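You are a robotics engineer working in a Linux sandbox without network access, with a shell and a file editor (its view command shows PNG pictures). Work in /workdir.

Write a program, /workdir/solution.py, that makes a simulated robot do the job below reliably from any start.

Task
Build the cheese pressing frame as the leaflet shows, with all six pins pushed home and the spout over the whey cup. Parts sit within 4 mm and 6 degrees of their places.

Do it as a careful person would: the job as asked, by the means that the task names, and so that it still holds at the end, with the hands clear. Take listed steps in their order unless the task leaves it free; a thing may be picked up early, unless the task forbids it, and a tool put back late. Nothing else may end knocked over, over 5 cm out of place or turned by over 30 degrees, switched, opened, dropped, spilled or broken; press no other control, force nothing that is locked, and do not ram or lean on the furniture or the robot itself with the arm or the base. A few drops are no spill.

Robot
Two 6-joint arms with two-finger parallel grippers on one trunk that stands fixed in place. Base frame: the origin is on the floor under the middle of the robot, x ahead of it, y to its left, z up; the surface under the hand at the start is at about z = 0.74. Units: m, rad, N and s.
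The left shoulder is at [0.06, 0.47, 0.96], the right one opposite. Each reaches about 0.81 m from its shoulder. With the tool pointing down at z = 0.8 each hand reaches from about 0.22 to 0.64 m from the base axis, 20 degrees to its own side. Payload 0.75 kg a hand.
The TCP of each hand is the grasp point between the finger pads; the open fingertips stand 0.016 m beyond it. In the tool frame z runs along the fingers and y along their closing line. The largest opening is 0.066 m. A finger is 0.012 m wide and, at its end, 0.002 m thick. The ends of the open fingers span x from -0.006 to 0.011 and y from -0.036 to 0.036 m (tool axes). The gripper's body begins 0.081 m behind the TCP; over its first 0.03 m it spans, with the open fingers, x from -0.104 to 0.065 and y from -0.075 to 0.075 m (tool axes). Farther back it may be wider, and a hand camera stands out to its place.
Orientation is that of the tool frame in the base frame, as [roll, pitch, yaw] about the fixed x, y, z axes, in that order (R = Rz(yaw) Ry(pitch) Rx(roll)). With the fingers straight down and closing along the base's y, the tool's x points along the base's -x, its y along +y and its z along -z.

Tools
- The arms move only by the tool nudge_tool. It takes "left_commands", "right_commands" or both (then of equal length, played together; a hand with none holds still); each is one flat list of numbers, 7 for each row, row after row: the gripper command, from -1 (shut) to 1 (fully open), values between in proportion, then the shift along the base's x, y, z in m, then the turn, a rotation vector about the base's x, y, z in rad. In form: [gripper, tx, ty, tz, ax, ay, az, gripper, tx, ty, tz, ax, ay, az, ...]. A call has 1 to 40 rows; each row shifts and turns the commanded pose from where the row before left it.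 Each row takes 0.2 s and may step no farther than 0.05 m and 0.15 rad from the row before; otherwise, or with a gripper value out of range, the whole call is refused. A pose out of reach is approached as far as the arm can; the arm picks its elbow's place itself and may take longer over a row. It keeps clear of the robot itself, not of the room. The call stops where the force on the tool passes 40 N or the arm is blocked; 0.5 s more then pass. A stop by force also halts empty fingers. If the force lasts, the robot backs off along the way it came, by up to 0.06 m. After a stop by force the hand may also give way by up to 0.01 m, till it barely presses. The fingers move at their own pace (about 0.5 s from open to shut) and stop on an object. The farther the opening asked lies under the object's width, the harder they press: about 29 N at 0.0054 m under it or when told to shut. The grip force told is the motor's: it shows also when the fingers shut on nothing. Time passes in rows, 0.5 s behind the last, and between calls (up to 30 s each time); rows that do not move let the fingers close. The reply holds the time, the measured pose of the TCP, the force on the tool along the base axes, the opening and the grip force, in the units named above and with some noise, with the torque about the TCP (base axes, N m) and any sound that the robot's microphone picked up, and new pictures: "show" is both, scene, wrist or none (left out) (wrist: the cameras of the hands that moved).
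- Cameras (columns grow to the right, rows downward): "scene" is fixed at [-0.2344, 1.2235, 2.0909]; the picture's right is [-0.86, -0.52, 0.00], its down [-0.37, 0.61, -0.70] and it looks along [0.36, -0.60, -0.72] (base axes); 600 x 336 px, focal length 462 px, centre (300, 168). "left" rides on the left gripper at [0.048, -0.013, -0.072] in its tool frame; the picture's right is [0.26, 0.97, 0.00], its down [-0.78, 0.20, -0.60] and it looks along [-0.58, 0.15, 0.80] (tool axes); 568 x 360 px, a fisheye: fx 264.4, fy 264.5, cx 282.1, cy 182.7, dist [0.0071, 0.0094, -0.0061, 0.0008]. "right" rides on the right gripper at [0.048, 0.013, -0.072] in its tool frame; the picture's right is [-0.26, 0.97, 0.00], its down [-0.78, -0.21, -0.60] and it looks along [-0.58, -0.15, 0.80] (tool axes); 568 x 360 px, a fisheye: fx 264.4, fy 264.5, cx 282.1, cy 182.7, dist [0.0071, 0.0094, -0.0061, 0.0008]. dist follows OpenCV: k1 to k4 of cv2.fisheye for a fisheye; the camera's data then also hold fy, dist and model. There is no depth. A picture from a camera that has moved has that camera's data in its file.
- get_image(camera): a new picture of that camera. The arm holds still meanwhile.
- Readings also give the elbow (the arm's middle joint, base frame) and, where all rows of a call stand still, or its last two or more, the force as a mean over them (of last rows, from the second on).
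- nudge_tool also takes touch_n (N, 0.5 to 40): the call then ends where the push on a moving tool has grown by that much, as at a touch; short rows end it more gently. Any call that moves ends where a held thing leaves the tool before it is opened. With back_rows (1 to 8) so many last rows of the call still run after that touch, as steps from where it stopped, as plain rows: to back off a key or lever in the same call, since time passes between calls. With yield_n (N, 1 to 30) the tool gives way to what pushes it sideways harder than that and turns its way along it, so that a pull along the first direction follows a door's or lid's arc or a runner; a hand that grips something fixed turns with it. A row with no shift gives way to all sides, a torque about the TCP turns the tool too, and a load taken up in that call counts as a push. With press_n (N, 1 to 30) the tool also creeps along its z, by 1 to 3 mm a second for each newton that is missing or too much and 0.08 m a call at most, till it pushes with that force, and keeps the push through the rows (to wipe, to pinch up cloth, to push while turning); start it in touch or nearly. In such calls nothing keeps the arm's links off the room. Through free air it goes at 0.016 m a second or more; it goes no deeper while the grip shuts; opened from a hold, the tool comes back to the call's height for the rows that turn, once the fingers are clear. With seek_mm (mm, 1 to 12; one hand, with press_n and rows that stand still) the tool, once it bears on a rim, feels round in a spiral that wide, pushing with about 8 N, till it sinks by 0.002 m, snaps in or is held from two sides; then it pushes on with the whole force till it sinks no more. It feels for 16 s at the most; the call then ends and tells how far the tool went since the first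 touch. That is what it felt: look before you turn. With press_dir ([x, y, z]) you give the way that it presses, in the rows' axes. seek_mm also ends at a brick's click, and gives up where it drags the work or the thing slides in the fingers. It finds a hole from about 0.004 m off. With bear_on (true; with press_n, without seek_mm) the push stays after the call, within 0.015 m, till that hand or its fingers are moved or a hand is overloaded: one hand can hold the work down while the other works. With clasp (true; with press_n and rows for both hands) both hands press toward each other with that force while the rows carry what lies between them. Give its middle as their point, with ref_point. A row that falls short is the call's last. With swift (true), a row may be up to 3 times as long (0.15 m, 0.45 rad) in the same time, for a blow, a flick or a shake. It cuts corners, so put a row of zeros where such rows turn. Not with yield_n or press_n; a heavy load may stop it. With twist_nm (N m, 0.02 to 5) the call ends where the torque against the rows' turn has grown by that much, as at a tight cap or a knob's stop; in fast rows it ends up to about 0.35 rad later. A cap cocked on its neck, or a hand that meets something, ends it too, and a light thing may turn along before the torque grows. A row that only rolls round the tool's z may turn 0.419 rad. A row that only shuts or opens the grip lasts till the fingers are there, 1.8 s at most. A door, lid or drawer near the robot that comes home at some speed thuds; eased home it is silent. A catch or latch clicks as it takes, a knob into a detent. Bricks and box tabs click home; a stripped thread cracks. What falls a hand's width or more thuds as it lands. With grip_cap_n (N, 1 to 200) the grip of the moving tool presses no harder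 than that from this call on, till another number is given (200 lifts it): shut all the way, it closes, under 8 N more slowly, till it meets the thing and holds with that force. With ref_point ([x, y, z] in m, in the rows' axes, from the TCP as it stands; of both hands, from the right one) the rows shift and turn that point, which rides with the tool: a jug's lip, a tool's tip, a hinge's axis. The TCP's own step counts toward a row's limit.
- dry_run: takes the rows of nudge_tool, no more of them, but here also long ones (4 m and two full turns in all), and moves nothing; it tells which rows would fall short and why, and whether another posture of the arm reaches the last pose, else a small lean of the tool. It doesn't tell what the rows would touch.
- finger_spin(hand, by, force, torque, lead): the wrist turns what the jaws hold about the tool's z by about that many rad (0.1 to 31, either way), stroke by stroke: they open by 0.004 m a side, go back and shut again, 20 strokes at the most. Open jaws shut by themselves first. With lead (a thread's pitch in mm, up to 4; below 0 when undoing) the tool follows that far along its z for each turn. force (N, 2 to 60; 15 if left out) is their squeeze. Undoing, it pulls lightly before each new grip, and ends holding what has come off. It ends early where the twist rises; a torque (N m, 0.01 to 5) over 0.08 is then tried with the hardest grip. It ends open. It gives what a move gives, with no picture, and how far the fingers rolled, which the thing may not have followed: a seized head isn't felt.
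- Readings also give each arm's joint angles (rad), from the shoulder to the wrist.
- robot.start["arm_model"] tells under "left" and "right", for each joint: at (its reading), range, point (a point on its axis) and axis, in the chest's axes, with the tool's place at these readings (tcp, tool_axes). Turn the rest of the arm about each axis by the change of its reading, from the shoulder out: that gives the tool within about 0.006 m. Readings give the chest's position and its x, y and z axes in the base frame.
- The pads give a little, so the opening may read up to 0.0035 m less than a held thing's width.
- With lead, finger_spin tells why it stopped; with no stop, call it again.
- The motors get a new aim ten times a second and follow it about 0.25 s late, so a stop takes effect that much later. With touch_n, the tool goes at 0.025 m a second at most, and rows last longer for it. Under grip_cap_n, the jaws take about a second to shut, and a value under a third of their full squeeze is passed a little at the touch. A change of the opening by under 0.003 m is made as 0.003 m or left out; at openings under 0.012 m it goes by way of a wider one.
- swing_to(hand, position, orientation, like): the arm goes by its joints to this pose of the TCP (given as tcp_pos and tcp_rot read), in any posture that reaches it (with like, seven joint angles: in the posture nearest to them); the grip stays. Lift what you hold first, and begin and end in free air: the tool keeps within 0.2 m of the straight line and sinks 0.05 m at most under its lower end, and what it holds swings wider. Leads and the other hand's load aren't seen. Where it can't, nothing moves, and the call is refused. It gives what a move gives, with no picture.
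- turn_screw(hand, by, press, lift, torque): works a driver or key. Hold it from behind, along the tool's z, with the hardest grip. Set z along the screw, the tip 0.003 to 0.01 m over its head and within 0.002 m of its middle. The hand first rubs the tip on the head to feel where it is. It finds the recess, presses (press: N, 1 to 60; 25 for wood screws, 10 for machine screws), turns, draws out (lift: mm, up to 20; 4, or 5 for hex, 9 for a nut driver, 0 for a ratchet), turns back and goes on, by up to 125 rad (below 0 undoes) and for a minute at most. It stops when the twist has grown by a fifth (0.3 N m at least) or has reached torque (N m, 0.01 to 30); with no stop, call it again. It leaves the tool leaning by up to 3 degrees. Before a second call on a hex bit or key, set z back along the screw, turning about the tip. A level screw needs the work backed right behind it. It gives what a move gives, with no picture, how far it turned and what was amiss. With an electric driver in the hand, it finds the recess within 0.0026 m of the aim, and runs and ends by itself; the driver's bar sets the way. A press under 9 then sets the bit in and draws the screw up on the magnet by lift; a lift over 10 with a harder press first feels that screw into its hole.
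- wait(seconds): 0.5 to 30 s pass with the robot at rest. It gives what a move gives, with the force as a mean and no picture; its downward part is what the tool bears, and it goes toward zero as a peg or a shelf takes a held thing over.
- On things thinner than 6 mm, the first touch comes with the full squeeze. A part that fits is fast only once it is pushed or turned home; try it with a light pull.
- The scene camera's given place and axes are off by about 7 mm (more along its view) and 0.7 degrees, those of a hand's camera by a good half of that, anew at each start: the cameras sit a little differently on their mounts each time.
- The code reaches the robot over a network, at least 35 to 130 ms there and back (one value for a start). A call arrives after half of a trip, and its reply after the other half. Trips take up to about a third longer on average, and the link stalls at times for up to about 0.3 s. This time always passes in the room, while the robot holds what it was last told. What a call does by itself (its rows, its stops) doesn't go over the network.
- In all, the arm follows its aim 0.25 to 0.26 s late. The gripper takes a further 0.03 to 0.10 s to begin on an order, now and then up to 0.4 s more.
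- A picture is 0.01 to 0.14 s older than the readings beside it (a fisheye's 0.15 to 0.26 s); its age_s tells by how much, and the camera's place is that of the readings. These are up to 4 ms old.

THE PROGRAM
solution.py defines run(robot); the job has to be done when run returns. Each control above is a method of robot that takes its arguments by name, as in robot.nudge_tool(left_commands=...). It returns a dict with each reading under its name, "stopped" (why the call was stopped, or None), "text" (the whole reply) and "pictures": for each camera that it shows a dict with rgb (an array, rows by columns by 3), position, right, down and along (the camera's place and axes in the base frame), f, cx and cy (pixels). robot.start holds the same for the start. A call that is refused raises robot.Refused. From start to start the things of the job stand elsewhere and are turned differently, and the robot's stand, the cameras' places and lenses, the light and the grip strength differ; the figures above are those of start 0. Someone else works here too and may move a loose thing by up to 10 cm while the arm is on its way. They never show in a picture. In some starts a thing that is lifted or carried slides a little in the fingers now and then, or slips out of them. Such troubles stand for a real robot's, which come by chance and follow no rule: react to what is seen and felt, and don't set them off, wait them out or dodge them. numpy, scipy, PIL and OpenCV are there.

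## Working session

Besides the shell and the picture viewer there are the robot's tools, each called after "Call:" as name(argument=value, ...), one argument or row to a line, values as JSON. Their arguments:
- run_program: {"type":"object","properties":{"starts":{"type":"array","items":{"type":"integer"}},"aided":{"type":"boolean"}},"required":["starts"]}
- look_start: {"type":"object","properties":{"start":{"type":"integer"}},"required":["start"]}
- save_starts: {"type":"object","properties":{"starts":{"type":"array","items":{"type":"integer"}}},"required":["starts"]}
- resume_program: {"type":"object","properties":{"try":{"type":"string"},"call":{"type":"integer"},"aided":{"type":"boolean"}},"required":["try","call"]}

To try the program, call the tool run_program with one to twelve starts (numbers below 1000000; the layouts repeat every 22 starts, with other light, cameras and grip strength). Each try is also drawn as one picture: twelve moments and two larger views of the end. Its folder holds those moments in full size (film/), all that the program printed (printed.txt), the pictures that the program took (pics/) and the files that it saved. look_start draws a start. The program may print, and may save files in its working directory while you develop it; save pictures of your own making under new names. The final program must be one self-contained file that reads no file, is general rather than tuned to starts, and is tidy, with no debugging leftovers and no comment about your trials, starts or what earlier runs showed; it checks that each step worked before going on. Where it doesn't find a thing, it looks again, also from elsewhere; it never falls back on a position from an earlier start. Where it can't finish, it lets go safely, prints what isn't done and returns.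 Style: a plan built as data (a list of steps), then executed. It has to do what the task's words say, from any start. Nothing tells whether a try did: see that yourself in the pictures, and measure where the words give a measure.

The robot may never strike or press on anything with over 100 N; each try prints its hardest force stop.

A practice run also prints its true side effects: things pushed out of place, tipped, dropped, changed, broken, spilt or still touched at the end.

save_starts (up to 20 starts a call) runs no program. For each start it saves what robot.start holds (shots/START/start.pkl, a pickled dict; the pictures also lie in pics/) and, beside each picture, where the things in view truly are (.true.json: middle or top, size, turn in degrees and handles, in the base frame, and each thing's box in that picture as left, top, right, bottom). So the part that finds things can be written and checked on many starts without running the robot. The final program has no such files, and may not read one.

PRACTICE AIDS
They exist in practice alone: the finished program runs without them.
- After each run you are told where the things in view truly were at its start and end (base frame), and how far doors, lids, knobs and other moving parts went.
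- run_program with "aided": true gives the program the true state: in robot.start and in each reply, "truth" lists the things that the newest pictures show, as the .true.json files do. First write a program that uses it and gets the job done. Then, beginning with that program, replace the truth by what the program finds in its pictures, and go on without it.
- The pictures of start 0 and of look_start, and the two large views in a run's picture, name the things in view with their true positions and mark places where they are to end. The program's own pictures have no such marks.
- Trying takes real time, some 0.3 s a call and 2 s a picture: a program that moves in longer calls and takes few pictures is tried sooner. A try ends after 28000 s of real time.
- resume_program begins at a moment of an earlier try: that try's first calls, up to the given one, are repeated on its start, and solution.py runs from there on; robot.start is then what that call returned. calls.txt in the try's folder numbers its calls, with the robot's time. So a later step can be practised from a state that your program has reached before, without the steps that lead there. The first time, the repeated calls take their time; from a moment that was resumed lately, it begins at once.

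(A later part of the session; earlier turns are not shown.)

View /workdir/v/a.png

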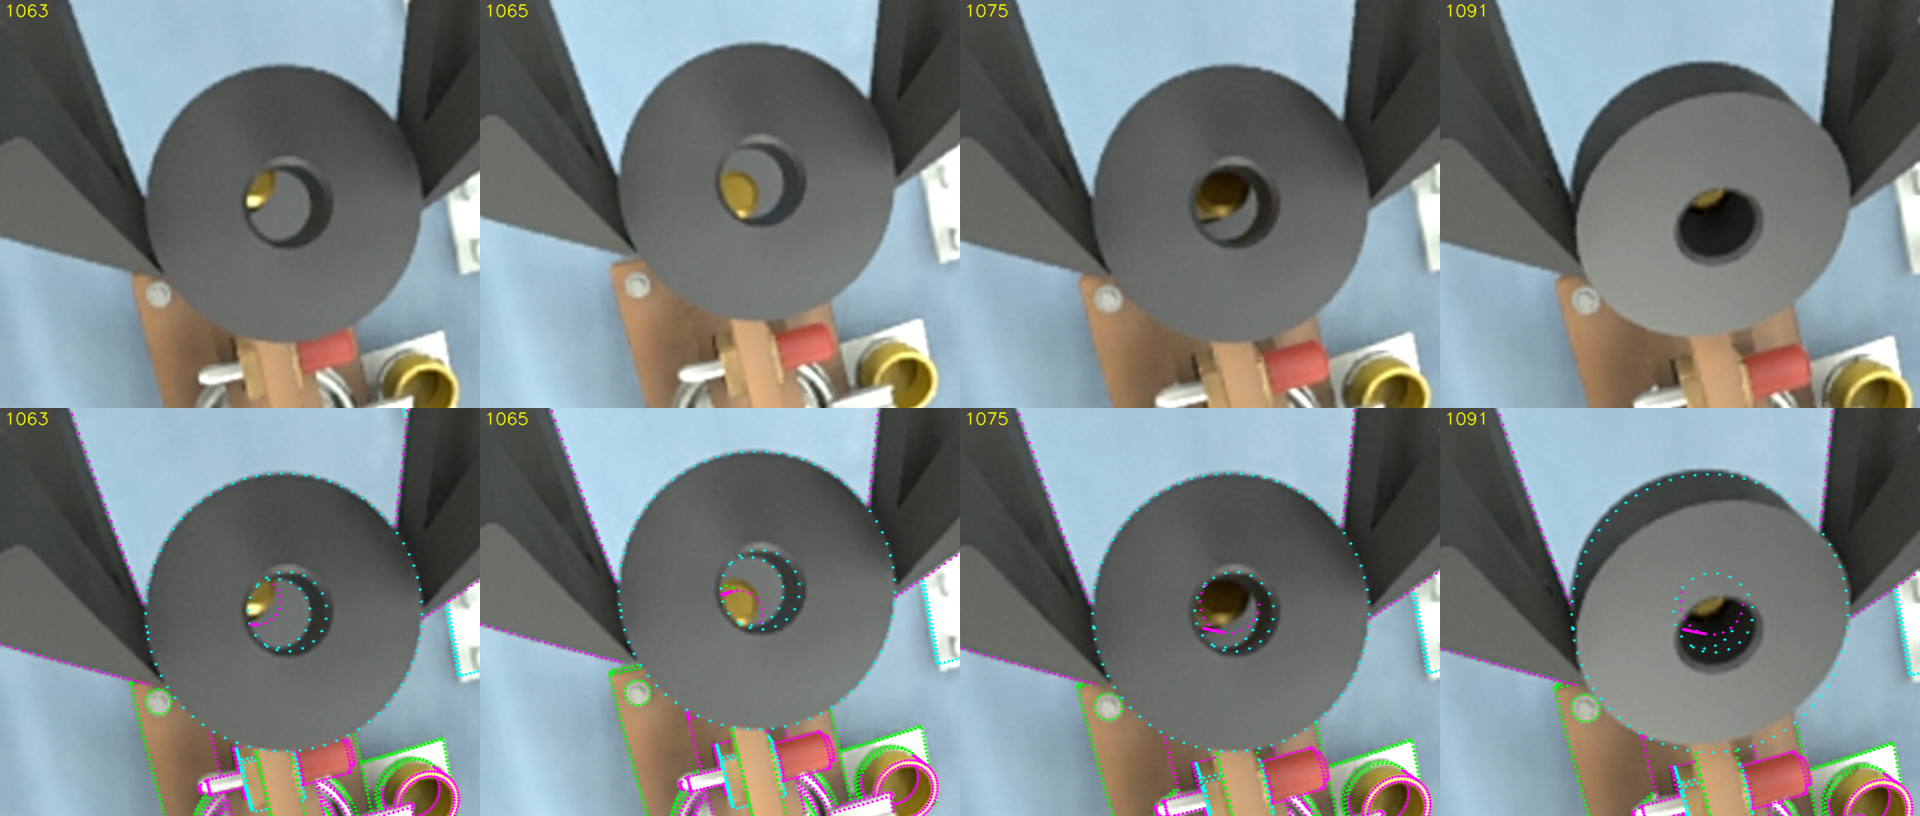

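```bash
cd /workdir; wc -l src/*.py; cat src/o_fitter.py
```

```text
   130 src/a_geom.py
   160 src/b_shape.py
    40 src/c_hand.py
   232 src/d_view.py
   163 src/e_parts.py
    62 src/f_arm.py
   267 src/g_belief.py
   329 src/h_finder.py
   117 src/i_grips.py
   177 src/j_scene.py
   306 src/k_planner.py
   261 src/l_motion.py
    86 src/m_plan.py
   157 src/n_lookout.py
   407 src/o_fitter.py
   236 src/p_workshop.py
  3130 total


# ---------------------------------------------------------------- handling parts

class Fitter(Lookout):
    """The skills that take a part, set it down and fit it."""

    SQUEEZE = {"cup": 14}
    LIFTING_REACH = {"large weight": 0.63, "middling weight": 0.68}
    HOLE_SEARCH = [(0, 0), (1, 0), (0, 1), (0, -1), (-1, 0), (0, 0)]
    SLOT_SEARCH = [(back, 0) for back in (0, 1, 0, 1, -1, 2, 0, 1, -2, 3, 0, -1)]

    def __init__(self, robot):
        super().__init__(robot)
        self.parts = {}     # what is in its place, by name

    def poses(self):
        """Where each part is, or will be once it is fitted."""
        poses = {name: self.belief.pose(thing) for name, thing in self.parts.items()}
        for step in PLAN:
            if step.name not in poses:
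                poses[step.name] = seat_of(step, poses).pose
        return poses

    def seat(self, step, height=0.0, anchor=None):
        return seat_of(step, self.poses(), tuple(self.parts.values()), height, anchor)

    def sight(self, side, thing):
        """Looks at a loose thing, which has to be about where it was thought to be."""
        before = thing.pose
        self.belief.loosen(thing, spread([0.7 * MM, 0.7 * MM, 0.2 * MM], [0.2 * DEG, 0.2 * DEG, 1 * DEG]))
        shown = self.look(side).get(thing)
        moved = farthest(thing.shape, before, thing.pose)
        if shown is False and not thing.fitted or moved > 8 * MM:
            thing.lost = shown is False and (thing.lost or moved < 2 * MM)
            raise Setback(f"the {thing.kind} is not where it was")
        return shown

    def holding(self, thing):
        gap = self.belief.limbs[thing.holder].gap
        return max(thing.grip.width - 4.5 * MM, 1 * MM) < gap < thing.grip.width + (7 if thing.grip.makeshift else 3) * MM

    def check_grip(self, thing):
        if not self.holding(thing):
            raise Setback(f"the jaws stand at {self.belief.limbs[thing.holder].gap / MM:.1f} mm on the {thing.kind}")

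    def take(self, thing, pick):
        """Grips a part."""
        belief, hand, grip = self.belief, self.use(pick.side), pick.grip

        def grasp():
            return thing.pose @ pick.symmetry @ grip.tool

        hand.travel_to(backed(grasp(), BACK_OFF))
        roomy = Scene(belief, hand.side).room(hand.limb.joints + hand.limb.offsets, MAX_GAP)[1] > 3 * MM
        if roomy and hand.opening < MAX_GAP:
            hand.jaws(MAX_GAP)
        shown = self.sight(hand.side, thing)
        hand.jaws(pick.gap)
        hand.glide(backed(grasp(), 22 * MM))
        if not (self.sight(hand.side, thing) or shown or thing.fitted):
            thing.lost = True
            raise Setback(f"the {thing.kind} does not show")
        hand.glide(backed(grasp(), 12 * MM))
        for goal in backed(grasp(), 5 * MM), grasp(), grasp():
            if np.linalg.norm(hand.miss(goal, carry(goal, grip.pad))) > (1.2 if grip.makeshift else 1.8) * MM:
                hand.steer(goal, carry(goal, grip.pad), goal[:3, 2])
        hand.jaws(0.0, grip_cap_n=self.SQUEEZE.get(thing.kind, 200))
        thing.pose, fitted = thing.pose @ pick.symmetry, thing.fitted
        belief.attach(thing, hand.side, grip)
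        thing.misses = () if self.holding(thing) else (*thing.misses, pick)
        if thing.misses:
            thing.fitted = fitted
            self.let_go(thing, KINDS[thing.kind].doubt(4 * MM), pick.gap)
            if len(thing.misses) > 1:
                self.find_anew(thing)
            raise Setback(f"the jaws have not caught the {thing.kind}")

    def drag(self, thing):
        """Slides a heavy part nearer and lets go of it, if the arm is stretched out too far to lift it. Returns whether it has."""
        hand, place = self.hands[thing.holder], self.belief.pose(thing)[:3, 3]
        far = np.linalg.norm((place - hand.limb.chain.shoulder)[:2]) > self.LIFTING_REACH.get(thing.kind, np.inf)
        dragged = far and place[2] < TABLE + 0.05 and hand.pull_in()
        if dragged:
            self.leave(thing)
        return dragged

    def draw(self, thing, berth):
        """Draws a held part out of its berth."""
        hand = self.hands[thing.holder]
        hand.glide(shifted(hand.limb.tool(), (berth.depth + STAND_OFF) * berth.way))
        self.check_grip(thing)

    def watch(self, thing, slip=1.0, side=None):
        """Looks how a part sits in the fingers now, with the same hand unless a side is given."""
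        tool = self.belief.limbs[thing.holder].tool()
        back = leverage(carry(tool, thing.grip.pad), self.belief.pose(thing)[:3, 3])
        swinging = spread(0, (0, 0, 2.5 * DEG * (thing.kind == "dish")), self.belief.pose(thing)[:3, :3])
        sliding = back @ (spread(np.array([1, 0.15, 1]) * MM, np.array([0.3, 2, 0.3]) * DEG, tool[:3, :3]) + swinging) @ back.T
        self.belief.loosen(thing, slip ** 2 * sliding)
        return self.look(side or thing.holder, slacks={thing: 36 * sliding}).get(thing)

    def tool_for(self, thing, pose):
        return pose @ inverse(thing.pose)

    def hold_for(self, thing, berth):
        """How the arm can serve a berth with a part as it sits in the jaws, if it can."""
        grip = replace(thing.grip, tool=inverse(thing.pose))
        return holds(Scene(self.belief, thing.holder, alone=True), thing.kind, berth, [grip], False).get(grip)

    def bring(self, thing, berth):
        """Carries a held part to where it stands off from a berth."""
        hand = self.use(thing.holder)
        for _ in range(3):
            hold = self.hold_for(thing, berth)
            if hold is None:
                raise Setback(f"the {thing.kind} cannot be placed as it is held")
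            before = thing.pose = thing.pose @ inverse(hold.symmetry)
            hand.travel_to(self.tool_for(thing, shifted(berth.pose, (berth.depth + STAND_OFF) * berth.way)))
            self.check_grip(thing)
            if not self.watch(thing, 2.0):
                self.flatten(thing)
                raise Setback(f"the {thing.kind} does not sit in the jaws as it should")
            if farthest(thing.shape, before, thing.pose) < 6 * MM:
                return

    def let_go(self, thing, cov, opening=None):
        hand = self.hands[thing.holder]
        self.belief.detach(thing, cov)
        hand.jaws(opening or opening_for(thing.grip.width))
        hand.back_off(BACK_OFF)
        return hand

    def put(self, thing, spot):
        """Sets a held part down on the table."""
        hand = self.hands[thing.holder]
        self.bring(thing, spot)
        hand.glide(self.tool_for(thing, shifted(spot.pose, 8 * MM * EZ)))
        bodies = Body(thing.shape, self.belief.pose(thing)), self.belief.hand_bodies(hand.side)[0]
        lowest = min(carry(body.pose, body.shape.skeleton)[:, 2].min() for body in bodies)
        hand.push(shifted(hand.limb.tool(), (TABLE - lowest) * EZ), -0.7 * EZ)
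        self.leave(thing)

    def flatten(self, thing):
        """Sets down a part that has swung far in the jaws. The hand comes down in an arc round its heavy end, which the table holds."""
        hand, thing.pose, thing.grip = self.use(thing.holder), inverse(thing.grip.tool), replace(thing.grip, makeshift=True)
        spot = Planner(self.belief, thing).relay().spot
        hold = spot and self.hold_for(thing, spot)
        if not hold:
            return
        pose = spot.pose @ hold.symmetry
        tool = self.tool_for(thing, pose)
        pad = carry(tool, thing.grip.pad)
        way = unit((carry(pose, thing.shape.ball[0]) - pad) * (1, 1, 0))
        length = ((carry(pose, thing.shape.skeleton) - pad) @ way).max()
        arc = [shifted(tool, length * (1 - np.cos(angle)) * way + max(TABLE + length * np.sin(angle) - pad[2], 2 * MM) * EZ)
               for angle in np.linspace(90, 0, 16) * DEG]
        hand.travel_to(shifted(arc[0], STAND_OFF * EZ))
        with contextlib.suppress(Setback):
            for goal in arc:
                hand.glide(goal, 3 * MM)
                if hand.miss(goal, carry(goal, thing.grip.pad))[2] < -9 * MM:
                    break
        thing.lost = thing.fallen = True
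        self.leave(thing)

    def leave(self, thing):
        """Lets go of a part that stands on the table."""
        hand = self.hands[thing.holder]
        hand.relax()
        self.let_go(thing, KINDS[thing.kind].doubt(2 * MM) + spread(1 * MM, 1 * DEG))
        self.look(hand.side)

    def height(self, thing, step, mouth=None):
        """How far a part stands out from its seat: on the whole, or at one mouth."""
        seat, tips = self.seat(step), np.array([one.tip for one in step.mouths if mouth in (None, one)]) * MM
        return ((carry(self.belief.pose(thing), tips) - carry(seat.pose, tips)) @ seat.way).mean()

    def line(self, thing, step, mouth, aside=np.zeros(3)):
        """For any height, the tool's pose that holds a part in line with a mouth, and where the part's tip is then."""
        def at(height):
            pose = shifted(self.seat(step, height, mouth).pose, aside)
            return self.tool_for(thing, pose), carry(pose, np.array(mouth.tip) * MM)

        return at

    def peek(self, bar, post, above, top):
        """The guide bar hides the post under it. Held to one side and to the other, it lets the camera look down on the post's top."""
        hand = self.hands[bar.holder]
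        hand.glide(above)
        along = (top - self.belief.camera(hand.side)[:3, 3])[1]
        self.unsettle()
        self.belief.loosen(post, spread([0, 0, 1 * MM], 0))
        for aside in (52 * MM, -52 * MM):
            with contextlib.suppress(Setback):
                hand.glide(shifted(above, np.array([aside, along, 0])), 10 * MM)
                self.watch(bar, 0.5)

    def enter(self, thing, step, mouth):
        """Lines a part up with a mouth and starts it in. Where it meets the rim, it tries a little to each side, against its slip first."""
        hand, depth, way, gripped = self.hands[thing.holder], mouth.depth * MM, self.seat(step).way, thing.pose
        pin, lever, bar = (thing.kind == kind for kind in ("pin", "lever", "guide bar"))
        over, inside = depth + (4 if pin else 3) * MM, max(depth - (15 if pin else 8) * MM, -1 * MM)
        enough, outer, slip = min(inside + 4 * MM, (depth + inside) / 2), step.mouths[0].depth * MM, np.zeros(3)
        for attempt, (back, aside) in enumerate(self.SLOT_SEARCH if lever else self.HOLE_SEARCH):
            line = self.line(thing, step, mouth, (aside * np.cross(way, slip) - back * slip) * (2 if pin else 0.5 if lever else 0.9) * MM)
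            if bar and mouth is step.mouths[0]:
                self.peek(thing, self.parts[mouth.mate], *line(over + 14 * MM))
            ready = line(over)[0]
            run_up = hand.run_up(ready, 12 * MM * way) if mouth is step.mouths[0] else min(10 * MM, (outer - over) / 4) * way
            hand.glide(shifted(ready, run_up), 4 * MM)
            self.watch(thing, 1.0 if attempt else 0.5)
            if step.helped:
                self.steady(self.parts["lever"])
            hand.close_in(*line(over), way, (0.45, 0.55, 1), (0.9 if pin else 0.65) * MM)
            if bar:                 # from so near, the post shows through the hole
                self.watch(thing, 0.1)
                hand.close_in(*line(over), way, (), 0.65 * MM)
            if lever or bar:        # they would turn in the jaws at a firm push
                hand.dip(line, way, enough - 1.5 * MM)
            elif hand.slide(line, way, inside, 4 if pin else 2.5, pin) > enough and attempt and depth > 10 * MM and not pin:
                hand.relax()
                hand.seek(-way, 8)
            if not pin:
                self.watch(thing)
            height = self.height(thing, step, mouth)
            if height < enough:
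                return
            if not attempt:
                slip = unit(-hand.miss(*line(height)) * (EX if lever else 1))
            hand.relax()
            self.unsettle()
            if abs(step_to(gripped, thing.pose)[4]) > 12 * DEG:
                break
        self.back_out(thing, step, height)

    def back_out(self, thing, step, height):
        """Draws out a part that sticks at a height. It may have shifted in the jaws, so it will be taken anew."""
        hand, seat = self.hands[thing.holder], self.seat(step)
        hand.glide(shifted(hand.limb.tool(), (seat.depth + STAND_OFF - height) * seat.way))
        thing.grip = replace(thing.grip, makeshift=True)
        raise Setback(f"the {thing.kind} does not go in")

    def hold_up(self, lever):
        """Takes the tipped lever in the right hand and raises it, while the left hand's camera looks on."""
        planner, grips, raised = Planner(self.belief, lever), {"right": steadying_grips()}, replace(self.seat(RAISED), depth=-20 * MM)
        pick = cheapest(planner.serve(replace(raised, pose=lever.pose), True, grips), planner.serve(raised, False, grips))[1]
        if pick is None:
            raise Setback("the right hand cannot get at the lever")
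        self.take(lever, pick)
        self.watch(lever)
        self.inspect("left", carry(raised.pose, [0, 0.05, 0.01]), 0.2, 20, axis=FRONT)
        self.steady(lever)

    def steady(self, lever):
        """Brings the hole of the lever that is held up in line with the post's, as the left hand's camera sees it."""
        hand, line = self.hands["right"], self.line(lever, RAISED, RAISED.mouths[-1])
        with contextlib.suppress(Setback):
            for slack in (1, 1, 1.2, 1.4, 1.7, 2.2):
                miss, droop = hand.miss(*line(0)), step_to(hand.limb.tool(), line(0)[0])[3]
                if abs(miss[1]) < slack * MM and -1.3 * slack * MM < miss[2] < 3 * MM and droop > -2 * DEG:
                    return
                if abs(droop) > 1 * DEG:
                    hand.push(line(2 * MM)[0], -0.1 * EZ)
                hand.close_in(*line(-1 * MM), EX, (), 0.7 * MM)
                self.watch(lever, 1.0, "left")
        self.lower(lever, TIPPED)
        raise Setback("the lever does not line up with the post")

    def lower(self, lever, step):
        """Lets the lever down, and lets go of it. The step tells how it should lie then."""
        with contextlib.suppress(Setback):
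            self.hands["right"].push(self.tool_for(lever, self.seat(step, 2 * MM).pose), -0.1 * EZ)
        self.release(lever, step)

    def unsettle(self):
        """The parts have some play in their seats, and may have shifted at a touch."""
        for part in self.parts.values():
            if part.kind != "base":
                sinking = 1.5 * MM if part.kind == "peg" or "weight" in part.kind else 0.1 * MM
                self.belief.loosen(part, spread([0.3 * MM, 0.3 * MM, sinking], 0.5 * DEG))

    def engaged(self, thing, step):
        """Whether a part is well inside its outer mouth."""
        height, mouth = self.height(thing, step), step.mouths[0]
        tip, seat = np.mean([one.tip for one in step.mouths], 0) * MM, self.seat(step, height)
        aside = np.cross(carry(self.belief.pose(thing), tip) - carry(seat.pose, tip), seat.way)
        return -8 * MM < height < (mouth.depth - 6) * MM and mouth.depth > 10 and np.linalg.norm(aside) < 5 * MM

    def fit(self, thing, step):
        """Brings a held part into its seat, mouth by mouth."""
        hand, seat = self.hands[thing.holder], self.seat(step)
        if self.engaged(thing, step):
            pose = self.belief.pose(thing)
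            thing.pose = thing.pose @ max(GRIPS[thing.kind][1], key=lambda turned: np.sum((pose @ turned * seat.pose)[:3, :3]))
        else:
            self.bring(thing, seat)
        pin = thing.kind == "pin"
        for mouth, following in zip(step.mouths, step.mouths[1:] + (None,)):
            if self.height(thing, step, mouth) > mouth.depth * MM - 3 * MM:
                self.enter(thing, step, mouth)
            goal = (following.depth + 20 if following else 0.5 if pin else -1) * MM
            if self.height(thing, step) > goal + 2.5 * MM:
                hand.slide(self.line(thing, step, mouth), seat.way, goal, 7, pin, 1.2 * MM)
        if pin and self.height(thing, step) > 22 * MM:      # it would drop out if it were let go
            hand.relax()
            self.unsettle()
            self.back_out(thing, step, self.height(thing, step))

    def release(self, thing, step):
        """Lets go of a part in its seat."""
        self.parts.pop(step.name, None)
        self.hands[thing.holder].relax()
        if thing.kind != "pin":
            self.watch(thing)
        height = max(self.height(thing, step), 0) * (thing.kind == "pin")
        hand = self.let_go(thing, np.zeros((6, 6)))
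        self.unsettle()
        thing.fitted = True
        self.finish(hand, thing, step, height)

    def finish(self, hand, thing, step, height, pokes=((1.2, 3), (2.2, 5), (3, 8))):
        """Makes sure that a part is in its seat. A pin that stands out by more than a limit (mm) is poked with the force beside it."""
        sure = self.review(hand, thing, step, height)
        for limit, force in pokes:
            if thing.kind == "pin" and self.engaged(thing, step) and (not sure or self.height(thing, step) > limit * MM):
                self.review(self.poke(thing, step, force), thing, step, 1 * MM)
                sure = True
        if self.flaw(thing, step) > 1:
            raise Setback(f"the {thing.kind} is not in its place")
        self.parts[step.name] = thing

    def poke(self, thing, step, force):
        """Pushes a pin home by its knob, with the fingers shut."""
        seat, out = self.seat(step), max(self.height(thing, step), 0)
        end = carry(seat.pose, KNOB_END)
        side, home = prod(self.belief, thing, end, seat, out + 14 * MM)
        if side is None:
            raise Setback("no fingertip can get at the pin")
        hand = self.use(side)

        def line(height):
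            return shifted(home, height * seat.way), end + height * seat.way

        hand.jaws(0.0)
        hand.travel_to(line(out + 14 * MM)[0])
        self.look(side)
        hand.close_in(*line(out + 4 * MM), seat.way, (0.6, 1), 1.5 * MM)
        for push in np.linspace(1, force, 4):
            hand.push(line(out - 1 * MM)[0], -push * seat.way)
            out = max(-hand.miss(*line(0)) @ seat.way, -3 * MM)
        hand.relax()
        hand.steer(*line(10 * MM), seat.way)
        hand.back_off(40 * MM)
        hand.jaws(0.5 * MAX_GAP)
        self.unsettle()
        return hand

    def flaw(self, thing, step):
        """How far a part is from its seat, as a share of what will do. If it seems too deep, its mate lies lower than was thought."""
        deep = np.clip(self.height(thing, step), -5 * MM, 0) * (len(step.mouths) == 1)
        seat, centre = self.seat(step, deep).pose @ (SAG if thing.kind == "pin" else np.eye(4)), thing.shape.ball[0]
        angle = turn_of(thing.pose[:3, :3] @ seat[:3, :3].T)
        if len(GRIPS[thing.kind][1]) > 2:
            angle = np.cross(angle, seat[:3, 0 if thing.kind == "pin" else 2])
        shift = np.linalg.norm(carry(thing.pose, centre) - carry(seat, centre))
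        return max(shift / (3.5 * MM), np.linalg.norm(angle) / ((7 if thing.kind == "pin" else 4) * DEG))

    def outlook(self, hand, thing, count):
        """The side, direction and leeway (degrees) of the view that best shows whether a part is in its seat, after so many others."""
        if thing.kind == "lever":
            return self.nearer(thing.pose[:3, 3] + 0.1 * EY), FRONT, 20
        if thing.kind == "pin":
            return hand.side, unit(EZ - 0.7 * hand.limb.chain.sign * EY - 0.45 * count * EX), 18
        if thing.kind in (*ROLLED, "peg") or "weight" in thing.kind:
            return hand.side, FRONT, 35
        return hand.side, EZ, 25 if thing.kind == "dish" else 55

    def review(self, hand, thing, step, height):
        """Looks at a part that should stand out from its seat by about a height.

        If it is not there, it is looked for where it was let go of, and then on the table.
        """
        seat, tried, (pin, dish, lever) = self.seat(step, height), [], (thing.kind == kind for kind in ("pin", "dish", "lever"))
        pose, left, mate = seat.pose @ (SAG if pin else np.eye(4)), thing.pose, self.parts[step.mouths[0].mate]
        axes, target = np.column_stack([*across(seat.way), seat.way]), carry(pose, SPOUT if dish else thing.shape.ball[0])
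        doubt = spread(np.array([0.6, 0.6, 2]) * MM, np.array([1.5, 1.5, 6 if dish else 1.5]) * DEG, axes)
        self.belief.tie(thing, mate, pose, doubt + lever * spread((0, 2 * MM, 0), (5 * DEG, 0, 0)))
        slack, anew = spread(np.array([2, 2, 8]) * MM, 4 * DEG, axes), pin or dish or lever
        shown = None if anew else self.look(hand.side, slacks={thing: slack}).get(thing)
        for count in range(2 + anew):
            if not shown or not pin and self.flaw(thing, step) > 1:
                side, axis, within = self.outlook(hand, thing, count)
                seen = self.inspect(side, target, 0.15 + thing.shape.ball[1], within, tried, axis, slacks={thing: (1 + count) * slack})
                if not shown and seen.get(thing) is not None:
                    shown = seen[thing]
        gone = shown is False or not (shown or pin)
        if gone and farthest(thing.shape, left, pose) > 4 * MM:
            self.belief.tie(thing, mate, left, doubt)
            if self.study(thing.shape, left, slacks={thing: 2 * slack}).get(thing):
                return True
            self.belief.tie(thing, mate, pose, doubt)
        if gone:
            if self.find_anew(thing):
                raise Setback(f"the {thing.kind} has dropped out of its place")
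            print(f"{step.name}: it does not show clearly in its place, and lies nowhere else")
        return shown
```

```bash
cd /workdir; cat src/p_workshop.py src/m_plan.py
```

```text
# ---------------------------------------------------------------- working through the plan

class Workshop(Fitter):
    """Chooses the next move toward the plan's first open step, and sorts out what goes wrong on the way."""

    TRIES = 24

    def open_steps(self):
        return [step for step in PLAN if step.name not in self.parts]

    def loose(self):
        return [thing for thing in self.belief.things if not (thing.lost or thing.kind in FIXED or thing in self.parts.values())]

    def neighbours(self, bodies, within):
        """The loose things near some bodies, the nearest first."""
        gaps = {thing: min(body.shape.distance(carry(inverse(body.pose) @ thing.pose, part_skin(thing.kind))).min() for body in bodies)
                for thing in self.loose() if not thing.holder}
        return sorted((thing for thing in gaps if gaps[thing] < within), key=gaps.get)

    def berth_of(self, thing):
        """Where a loose thing is: in the open, or some way into a seat."""
        pose = self.belief.pose(thing)
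        for step in self.open_steps():
            if step.kind == thing.kind and self.engaged(thing, step):
                return replace(self.seat(step), pose=pose, depth=step.mouths[0].depth * MM - self.height(thing, step))
        return Berth(pose)

    def fittings(self, planner, step):
        """The holds that can fit a step's part."""
        return {side: served for side, served in planner.fittings(self.seat(way_in(step))).items() if side == "left" or not step.helped}

    def plan(self, step, without=(), ghosts=()):
        """The best move that brings a part nearer to the step's seat."""
        things = [thing for thing in self.loose() if thing.kind == step.kind and thing not in without]
        things = [thing for thing in things if thing.holder] or [thing for thing in things if self.engaged(thing, step)] or things
        planners = [Planner(self.belief, thing, without, ghosts, self.berth_of(thing)) for thing in things]
        if not planners:
            return NO_MOVE
        fittings = self.fittings(planners[0], step)
        move = min((planner.direct(fittings) for planner in planners), key=cost_of)
        if move.cost > RELAY_COST + 0.8 and not planners[0].berth.mates and any(fittings.values()):
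            planner = min(planners, key=Planner.ease)
            move = min(move, planner.relay(fittings), key=cost_of)
            if move.pick is None:
                move = planner.pass_on(easiest(fittings).side)
        return move

    def clearing(self, thing, without=(), shunned=()):
        """A move that takes a loose thing away from the frame and from some other bodies."""
        centres = [self.parts["base"].pose[:3, 3]] + [carry(body.pose, body.shape.ball[0]) for body in shunned]

        def dislike(places):
            return sum(4 * np.clip(1 - np.linalg.norm((places - centre)[:, :2], axis=1) / 0.24, 0, 1) for centre in centres)

        planner = Planner(self.belief, thing, without, berth=self.berth_of(thing))
        fittings = self.fittings(planner, next(step for step in self.open_steps() if step.kind == thing.kind))
        move = planner.relay(fittings, dislike) if any(fittings.values()) else NO_MOVE
        return move if move.pick else planner.relay(None, dislike)

    def unblocked(self, plan, bodies):
        """The move that a plan gives or, where that is poor, one that clears away a neighbour of these bodies first."""
        move = plan(())
        if move.cost < POOR or any(thing.holder for thing in self.loose()):
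            return move
        near = self.neighbours(bodies, 0.07)[:5]
        for without in [(thing,) for thing in near] + [near] * (len(near) > 1):
            freed = plan(without).cost + len(without) - 1
            for blocker in without:
                if freed + RELAY_COST < move.cost:
                    clearing = self.clearing(blocker, shunned=bodies)
                    move = min(move, replace(clearing, cost=clearing.cost + freed), key=cost_of)
        return move

    def rescue(self, step):
        """A move that saves a loose thing from being shut in by the step's part, if one would be."""
        ghost = Body(SHAPES[step.kind], self.seat(step).pose)
        for thing in self.neighbours([Body(ghost.shape, frame([*ghost.pose[:2, 3], TABLE], ghost.pose[:3, :3]))], 0.13):
            if thing.kind != step.kind:
                later = Planner(self.belief, thing, ghosts=[(side, ghost) for side in SIDES]).ease()
                if later > POOR - RELAY_COST and Planner(self.belief, thing).ease() < later - 1:
                    move = self.clearing(thing)
                    if move.pick:
                        return move
        return None

    def next_move(self, step):
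        """The next move toward a step. Before the lever is held up, its hole is cleared and a pin laid ready for the left hand."""
        move, ghosts = None if any(map(self.belief.held, SIDES)) else self.rescue(step), []
        if move:
            return move
        if step.helped and not self.parts["lever"].holder:
            for thing in self.loose():
                if thing.kind == step.kind and not thing.holder and self.engaged(thing, step):
                    return self.clearing(thing)
            ghosts = [("left", Body(SHAPES["steadying hand"], self.seat(LEVEL).pose))]
        bodies = [Body(thing.shape, thing.pose) for thing in self.loose() if thing.kind == step.kind and not thing.holder]
        return self.unblocked(lambda without: self.plan(step, without, ghosts), bodies + [Body(SHAPES[step.kind], self.seat(step).pose)])

    def take_stock(self, step):
        """Looks for what has been lost, all over the table if a step needs it. Gauges what has fallen, and what the guide bar will hide."""
        for kind in sorted({thing.kind for thing in self.belief.things if thing.lost}):
            self.find(kind, False)
        if not any(map(self.belief.held, SIDES)) and all(thing.kind != step.kind for thing in self.loose()):
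            self.find(step.kind)
        for thing in self.loose():
            if thing.fallen and thing.sightings < 3:
                self.gauge(thing)
        if step.kind == "guide bar":
            for mouth in step.mouths[::-1]:
                self.gauge(self.parts[mouth.mate], spread(np.array([0.5, 0.5, 1.5]) * MM, 1 * DEG))

    def advance(self, step):
        """Makes one move toward a step."""
        carried = next((thing for thing in self.loose() if thing.holder), None)
        if not carried:
            self.take_stock(step)
        move = self.next_move(step) if not carried or carried.kind == step.kind else NO_MOVE
        if carried and not move.pick:
            move = self.clearing(carried)
        lever = self.parts["lever"] if step.helped else None
        if not move.pick:
            if lever and lever.holder:
                self.lower(lever, TIPPED)
            elif carried and not self.berth_of(carried).mates:
                self.flatten(carried)
            raise Setback(f"there is no way to bring the {step.kind}")
        if lever and not lever.holder and not move.spot:
            return self.hold_up(lever)
        thing, lying = move.thing, not move.thing.holder
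        if lying:
            self.take(thing, move.pick)
            if self.drag(thing):
                return None
        berth = self.berth_of(thing)
        if (move.spot or not self.engaged(thing, step)) and (lying or berth.mates):
            self.draw(thing, berth)
        if lying:
            self.watch(thing)
        if move.spot:
            return self.put(thing, move.spot)
        self.fit(thing, way_in(step))
        self.release(thing, step)
        if lever:
            self.test_pivot(lever, step)

    def test_pivot(self, lever, step):
        """Lets go of the lever, which stays level only if the pin has gone through it. If it has not, the step is open again."""
        try:
            self.lower(lever, LEVEL)
        except Setback:
            del self.parts[step.name]
            if self.engaged(lever, TIPPED):
                self.parts["lever"] = lever
            raise

    def recover(self):
        """Takes stock of what the hands hold. What has shifted in the fingers will be set down and taken anew."""
        for side, hand in self.hands.items():
            thing = self.belief.held(side)
            if thing:
                thing.pose = max((thing.pose @ turned for turned in GRIPS[thing.kind][1]),
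                                 key=lambda pose: np.trace((pose @ thing.grip.tool)[:3, :3]))
                hand.jaws(0.0)
                if hand.limb.gap < 1 * MM:
                    self.belief.detach(thing, spread(0.05, 1.0))
                    thing.lost = thing.fallen = True
                    self.parts = {name: part for name, part in self.parts.items() if part is not thing}
                elif not self.holding(thing):
                    thing.grip = replace(thing.grip, width=hand.limb.gap + 1 * MM, makeshift=True)

    def work(self):
        """Carries out the open steps in their order."""
        tries = collections.Counter()
        while self.open_steps():
            step = self.open_steps()[0]
            tries[step.name] += 1
            if tries[step.name] > self.TRIES:
                raise Hopeless(f"the {step.name} could not be fitted")
            try:
                self.advance(step)
            except Setback as setback:
                print(f"{step.name}: {setback}")
                self.recover()

    def recheck(self):
        """Goes over the pins twice more, since later work may shake one out. Only the lever's pivot cannot be fitted anew under load."""
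        for pokes in ((1.5, 5), (1.8, 7), (2.8, 10)), ((2.4, 7), (3, 10)):
            for step in [step for step in PLAN[::-1] if step.kind == "pin"]:
                thing = self.parts[step.name]
                try:
                    self.finish(self.hands[self.nearer(thing.pose[:3, 3])], thing, step, 1 * MM, pokes)
                except Setback as setback:
                    print(f"{step.name}, when checked again: {setback}")
                    if self.flaw(thing, step) > 1 and not step.helped:
                        del self.parts[step.name]
            self.work()

    def prepare(self):
        """Finds the base plate and the parts."""
        for _ in range(3):
            try:
                self.survey()
                self.parts["base"] = self.belief.of_kind("base")[0]
                return
            except Setback as setback:
                print(f"while looking round: {setback}")
        raise Hopeless("the arms cannot look round the table")

    def withdraw(self):
        """Sets down what the hands still hold, and takes them clear of the work."""
        for side, hand in self.hands.items():
            thing = self.belief.held(side)
            with contextlib.suppress(Setback):
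                spot = thing in self.loose() and Planner(self.belief, thing).relay().spot
                if spot:
                    self.put(thing, spot)
            with contextlib.suppress(Setback):
                if self.belief.held(side):
                    hand.sink()
            with contextlib.suppress(Setback):
                if self.belief.held(side):
                    self.let_go(thing, np.zeros((6, 6)))
                hand.park()


def run(robot):
    shop = Workshop(robot)
    try:
        shop.prepare()
        shop.work()
        shop.recheck()
    except (Hopeless, robot.Refused) as trouble:
        print(f"Stopped: {trouble}. Not done: {', '.join(step.name for step in shop.open_steps()) or 'the last check of the pins'}.")
    shop.withdraw()


# ---------------------------------------------------------------- the leaflet's steps

@dataclass
class Mouth:
    """An opening of a mate and the point of the part that goes into it, each in its own frame, and how deep (all in mm)."""
    mate: str
    at: tuple
    tip: tuple
    depth: float


@dataclass
class Step:
    """Fits a kind of part, from then on known by its name, into one or two mouths (the outer one first).

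    During a helped step the right hand holds the lever up.
    """
    name: str
    kind: str
    mouths: tuple
    way: tuple = (0, 0, 1)
    helped: bool = False


def seat_step(kind, *mouths):
    return Step(kind, kind, mouths)


def pin_step(name, *holes, helped=False):
    """Each hole is given by its part and its place on that part's near face."""
    return Step(name, "pin", tuple(Mouth(mate, at, (40, 0, 0), 40 - at[0] + holes[0][1][0]) for mate, at in holes), (-1, 0, 0), helped)


FOOT = (0, 0, 0)
PLAN = [
    seat_step("short post", Mouth("base", (0, -85, 56), FOOT, 36)),
    seat_step("tall post", Mouth("base", (0, 85, 56), FOOT, 36)),
    pin_step("right socket pin", ("base", (-16.5, -85, 42))),
    pin_step("left socket pin", ("base", (-16.5, 85, 42))),
    seat_step("cup", Mouth("base", (-96.7, 0, 9), FOOT, 6)),
    seat_step("dish", Mouth("base", (0, 0, 26), FOOT, 6)),
    seat_step("mould", Mouth("dish", (0, 0, 8.2), FOOT, 4.2)),
    seat_step("follower", Mouth("mould", (0, 0, 59.9), FOOT, 18)),
    seat_step("guide bar", Mouth("tall post", (0, 0, 194.6), (0, 85, 0.2), 79.8), Mouth("short post", (0, 0, 154.8), (0, -85, 0.2), 40)),
    pin_step("right bar pin", ("short post", (-10.6, 0, 142.2))),
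    pin_step("left bar pin", ("tall post", (-10.6, 0, 142.2))),
    seat_step("plunger", Mouth("guide bar", (0, 0, 17.6), FOOT, 56.3)),
    seat_step("lever", Mouth("plunger", (0, -9.7, 118.8), (0, -9.7, 0), 25.5), Mouth("tall post", (0, -10.6, 194.6), (0, 74.4, 0), 10.5)),
    pin_step("pivot pin", ("tall post", (-10.6, 0, 180.6)), helped=True),
    pin_step("plunger pin", ("plunger", (-9.7, 0, 104)), ("lever", (-5.4, 0, 10.8))),
    seat_step("peg", Mouth("lever", (0, -150.2, 20.6), FOOT, 15.2)),
    seat_step("large weight", Mouth("peg", (0, 0, 80.5), FOOT, 61.5)),
    seat_step("middling weight", Mouth("peg", (0, 0, 80.5), FOOT, 45.5)),
    seat_step("small weight", Mouth("peg", (0, 0, 80.5), FOOT, 29.5)),
]

# Without a pin the lever lies tipped. It comes in steeper still, one fork after the other, and is pressed down, turning in the jaws.
# For its pin it is raised till it bears on the tall post alone.
TIPPED = next(step for step in PLAN if step.name == "lever")
STEEP = seat_step("lever", *(replace(mouth, depth=depth) for mouth, depth in zip(TIPPED.mouths, (37, 17.3))))
RAISED, LEVEL = (seat_step("lever", Mouth("plunger", (0, 0, 118.8), (0, 0, 10.8), depth),
                           Mouth("tall post", (0, 0, 194.6), (0, 85, 10.8), 14)) for depth in (9.6, 14))


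def way_in(step):
    return STEEP if step is TIPPED else step


def seat_of(step, poses, mates=(), height=0.0, anchor=None):
    """The berth of a step's part, given the poses of the parts before it by name.

    With a height it is that far out of its seat, and with an anchor exactly in line with that mouth.
    """
    rotation = poses[step.mouths[0].mate if len(step.mouths) == 1 else "base"][:3, :3]
    way, ends = np.array(step.way, float), []
    for mouth in step.mouths:
        inside = mouth.depth * MM - height
        ends.append(carry(poses[mouth.mate], np.array(mouth.at) * MM - way * max(inside, 0)) + rotation @ way * max(-inside, 0))
    ends, tips = np.array(ends), np.array([mouth.tip for mouth in step.mouths]) * MM
    if (tips != tips[0]).any():
        rotation = turn(np.cross(unit(rotation @ (tips[1] - tips[0])), unit(ends[1] - ends[0]))) @ rotation
    origins = ends - tips @ rotation.T
    origin = origins[[anchor is None or mouth.tip == anchor.tip for mouth in step.mouths]].mean(0)
    return Berth(frame(origin, rotation), rotation @ way, step.mouths[0].depth * MM, mates)
```

```bash
cd /workdir; cat src/n_lookout.py
```

```text
# ---------------------------------------------------------------- looking round

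class Hopeless(Exception):
    """The job cannot be finished."""


class Lookout:
    """Takes pictures and keeps the belief up with them."""

    BASE_GUESSES = [(0.42, 0.1), (0.42, -0.03), (0.42, 0.22), (0.54, 0.1), (0.33, 0.1), (0.5, -0.15), (0.5, 0.3)]
    SWEEP = {"left": [(0.6, 0.17), (0.64, 0.42), (0.48, 0.56), (0.3, 0.52), (0.4, 0.34), (0.27, 0.17)],
             "right": [(0.58, -0.1), (0.66, -0.33), (0.52, -0.48), (0.3, -0.46), (0.42, -0.27), (0.28, -0.13)]}

    def __init__(self, robot):
        self.robot, self.belief = robot, Belief(robot.start)
        self.hands = {side: Hand(robot, self.belief, side) for side in SIDES}

    def use(self, side):
        """This hand, with the other one out of its way unless that holds something."""
        if not self.belief.held(other_side(side)):
            self.hands[other_side(side)].park()
        return self.hands[side]

    def look(self, side, lax=False, slacks=None, doubted=None):
        """Takes a picture, and returns for each known thing whether it showed (None if it was out of sight).

        A doubted thing has to compete anew with the missing ones for its place.
        """
        belief, limb = self.belief, self.belief.limbs[side]
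        shot = Shot(belief, side, self.robot.get_image(camera=side)["pictures"][side])
        if limb.anchors < 3 and limb.gap > 0.9 * MAX_GAP:
            shot.calibrate()
        if limb.anchors < 2:
            bases = belief.of_kind("base")
            shot.discover(["base"], 0.5)
            limb.anchors += bool(shot.track(bases[0]) if bases else belief.of_kind("base"))
            if limb.anchors < 2:
                return {}
        limb.anchors += 1
        seen = shot.track_all(slacks or {})
        for thing, shown in seen.items():
            sure = thing.fitted or thing.holder or thing.kind == "base" or thing.kind in FIXED and thing.sightings > 2
            if shown is False and not sure and shot.well_placed(thing.pose, thing.shape):
                thing.lost = True
        shot.map_table()
        if doubted:
            doubted.lost = True
        shot.discover(KINDS, *((0.58, 0.7) if lax else ()))
        if doubted and doubted.lost:
            doubted.lost = belief.occupied(doubted.kind, doubted.pose)
        belief.settle()
        return seen

    def inspect(self, side, target, distance, within, tried=None, axis=EZ, **options):
        """Looks at a point, from a new direction if eyes that were tried are listed. Returns what look() does, if it can."""
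        hand = self.use(side)
        for joints in viewpoints(self.belief, side, target, distance, within, tried or (), axis):
            try:
                hand.travel(joints)
            except Setback:
                continue
            if hand.opening < MAX_GAP and not self.belief.held(side):
                hand.jaws(MAX_GAP)
            if tried is not None:
                tried.append(self.belief.camera(side)[:3, 3])
            return self.look(side, **options)
        return {}

    def nearer(self, point):
        """The side whose arm is free and nearer to a point."""
        return min(SIDES, key=lambda side: np.linalg.norm(self.belief.limbs[side].chain.shoulder - point) + bool(self.belief.held(side)))

    def survey(self):
        """Ties each arm to the base plate, and sweeps the table with it."""
        belief = self.belief
        for side in SIDES:
            tried = []
            for guess in self.BASE_GUESSES:
                bases = belief.of_kind("base")
                self.inspect(side, carry(bases[0].pose, [-0.02, 0, 0.02]) if bases else np.array([*guess, TABLE]), 0.36, 25, tried)
                if belief.limbs[side].anchors >= 2:
                    break
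            else:
                raise Hopeless("the base plate is not to be seen")
            for place in self.SWEEP[side]:
                self.inspect(side, np.array([*place, TABLE]), 0.34, 22)
        for _ in range(2):
            belief.table.outline(belief.known())
            self.follow_hints()
            self.confirm()
            for kind in KINDS:
                self.find(kind)
        belief.table.outline(belief.known())
        for pin in belief.of_kind("pin"):
            if abs(pin.pose[2, 0]) > 0.07 or pin.pose[2, 3] > TABLE + 10 * MM:
                self.gauge(pin)

    def gauge(self, thing, doubt=None):
        """Looks at a thing from both sides, since its height is hard to tell from above. With no doubt given, it may lean on something."""
        centre, radius = carry(thing.pose, thing.shape.ball[0]), thing.shape.ball[1]
        beside = np.linalg.eigh(np.cov(carry(thing.pose, thing.shape.skeleton)[:, :2].T))[1][:, 0]
        self.belief.loosen(thing, thing.lie.doubt(4 * MM, True) if doubt is None else doubt)
        for sign in (1, -1):
            self.inspect(self.nearer(centre), centre, 0.14 + radius, 20, axis=unit(np.append(sign * beside, 1.2)))

    def study(self, shape, pose, tried=None, **options):
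        """Looks at a shape from above, with the nearer hand."""
        centre = carry(pose, shape.ball[0])
        return self.inspect(self.nearer(centre), centre, 0.2 + shape.ball[1], 25, tried, **options)

    def confirm(self):
        """Looks again at each thing that has seldom shown, and gives it up if it does not show now."""
        for thing in self.belief.things:
            if thing.sightings < 3 and not thing.lost:
                thing.lost = not self.study(thing.shape, thing.pose).get(thing)

    def follow_hints(self, lax=False):
        """Looks closer at what earlier pictures seemed to show of the missing things."""
        belief, tried = self.belief, []
        for _ in range(10):
            belief.hints = [hint for hint in belief.hints
                            if belief.missing(hint.kind.name) and not belief.occupied(hint.kind.name, hint.pose)]
            if not belief.hints:
                return
            hint = max(belief.hints, key=lambda hint: hint.merit)
            belief.hints.remove(hint)
            self.study(hint.kind.shape, hint.pose, tried, lax=lax)

    def find(self, kind, everywhere=True):
        """Searches for the missing things of a kind: round where they were, among their look-alikes, and all over the table."""
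        belief, tried = self.belief, []
        lost = [thing for thing in belief.things if thing.kind == kind and thing.lost]
        places = [(carry(thing.pose, thing.shape.ball[0])[:2] + shift, None)
                  for shift in ((0, 0), (0.07, 0), (-0.07, 0), (0, 0.08), (0, -0.08)) for thing in lost]
        for _ in range(2 * everywhere):
            places += [(carry(thing.pose, thing.shape.ball[0])[:2], thing) for thing in belief.known() if self.may_be(thing, kind)]
            places += [(place + belief.rng.uniform(-0.06, 0.06, 2), None) for side in SIDES for place in self.SWEEP[side]]
        for count, (place, doubted) in enumerate(places):
            if not belief.missing(kind):
                break
            target, lax = np.array([*place, TABLE]), count > 13 and not doubted
            self.inspect(self.nearer(target), target, 0.3, 22, tried, lax=lax, doubted=doubted)
            self.follow_hints(lax)

    def find_anew(self, thing):
        """Searches for a thing that may have fallen. Returns whether it has turned up; if not, it is taken to be where it was."""
        thing.lost = thing.fallen = True
        self.find(thing.kind)
        found, thing.lost = not thing.lost, False
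        return found

    @staticmethod
    def may_be(thing, kind):
        """Whether a loose thing looks enough like another kind to have been taken for the wrong one."""
        return KINDS[thing.kind].colour == KINDS[kind].colour and not (thing.kind in (kind, *FIXED) or thing.fitted or thing.holder)
```

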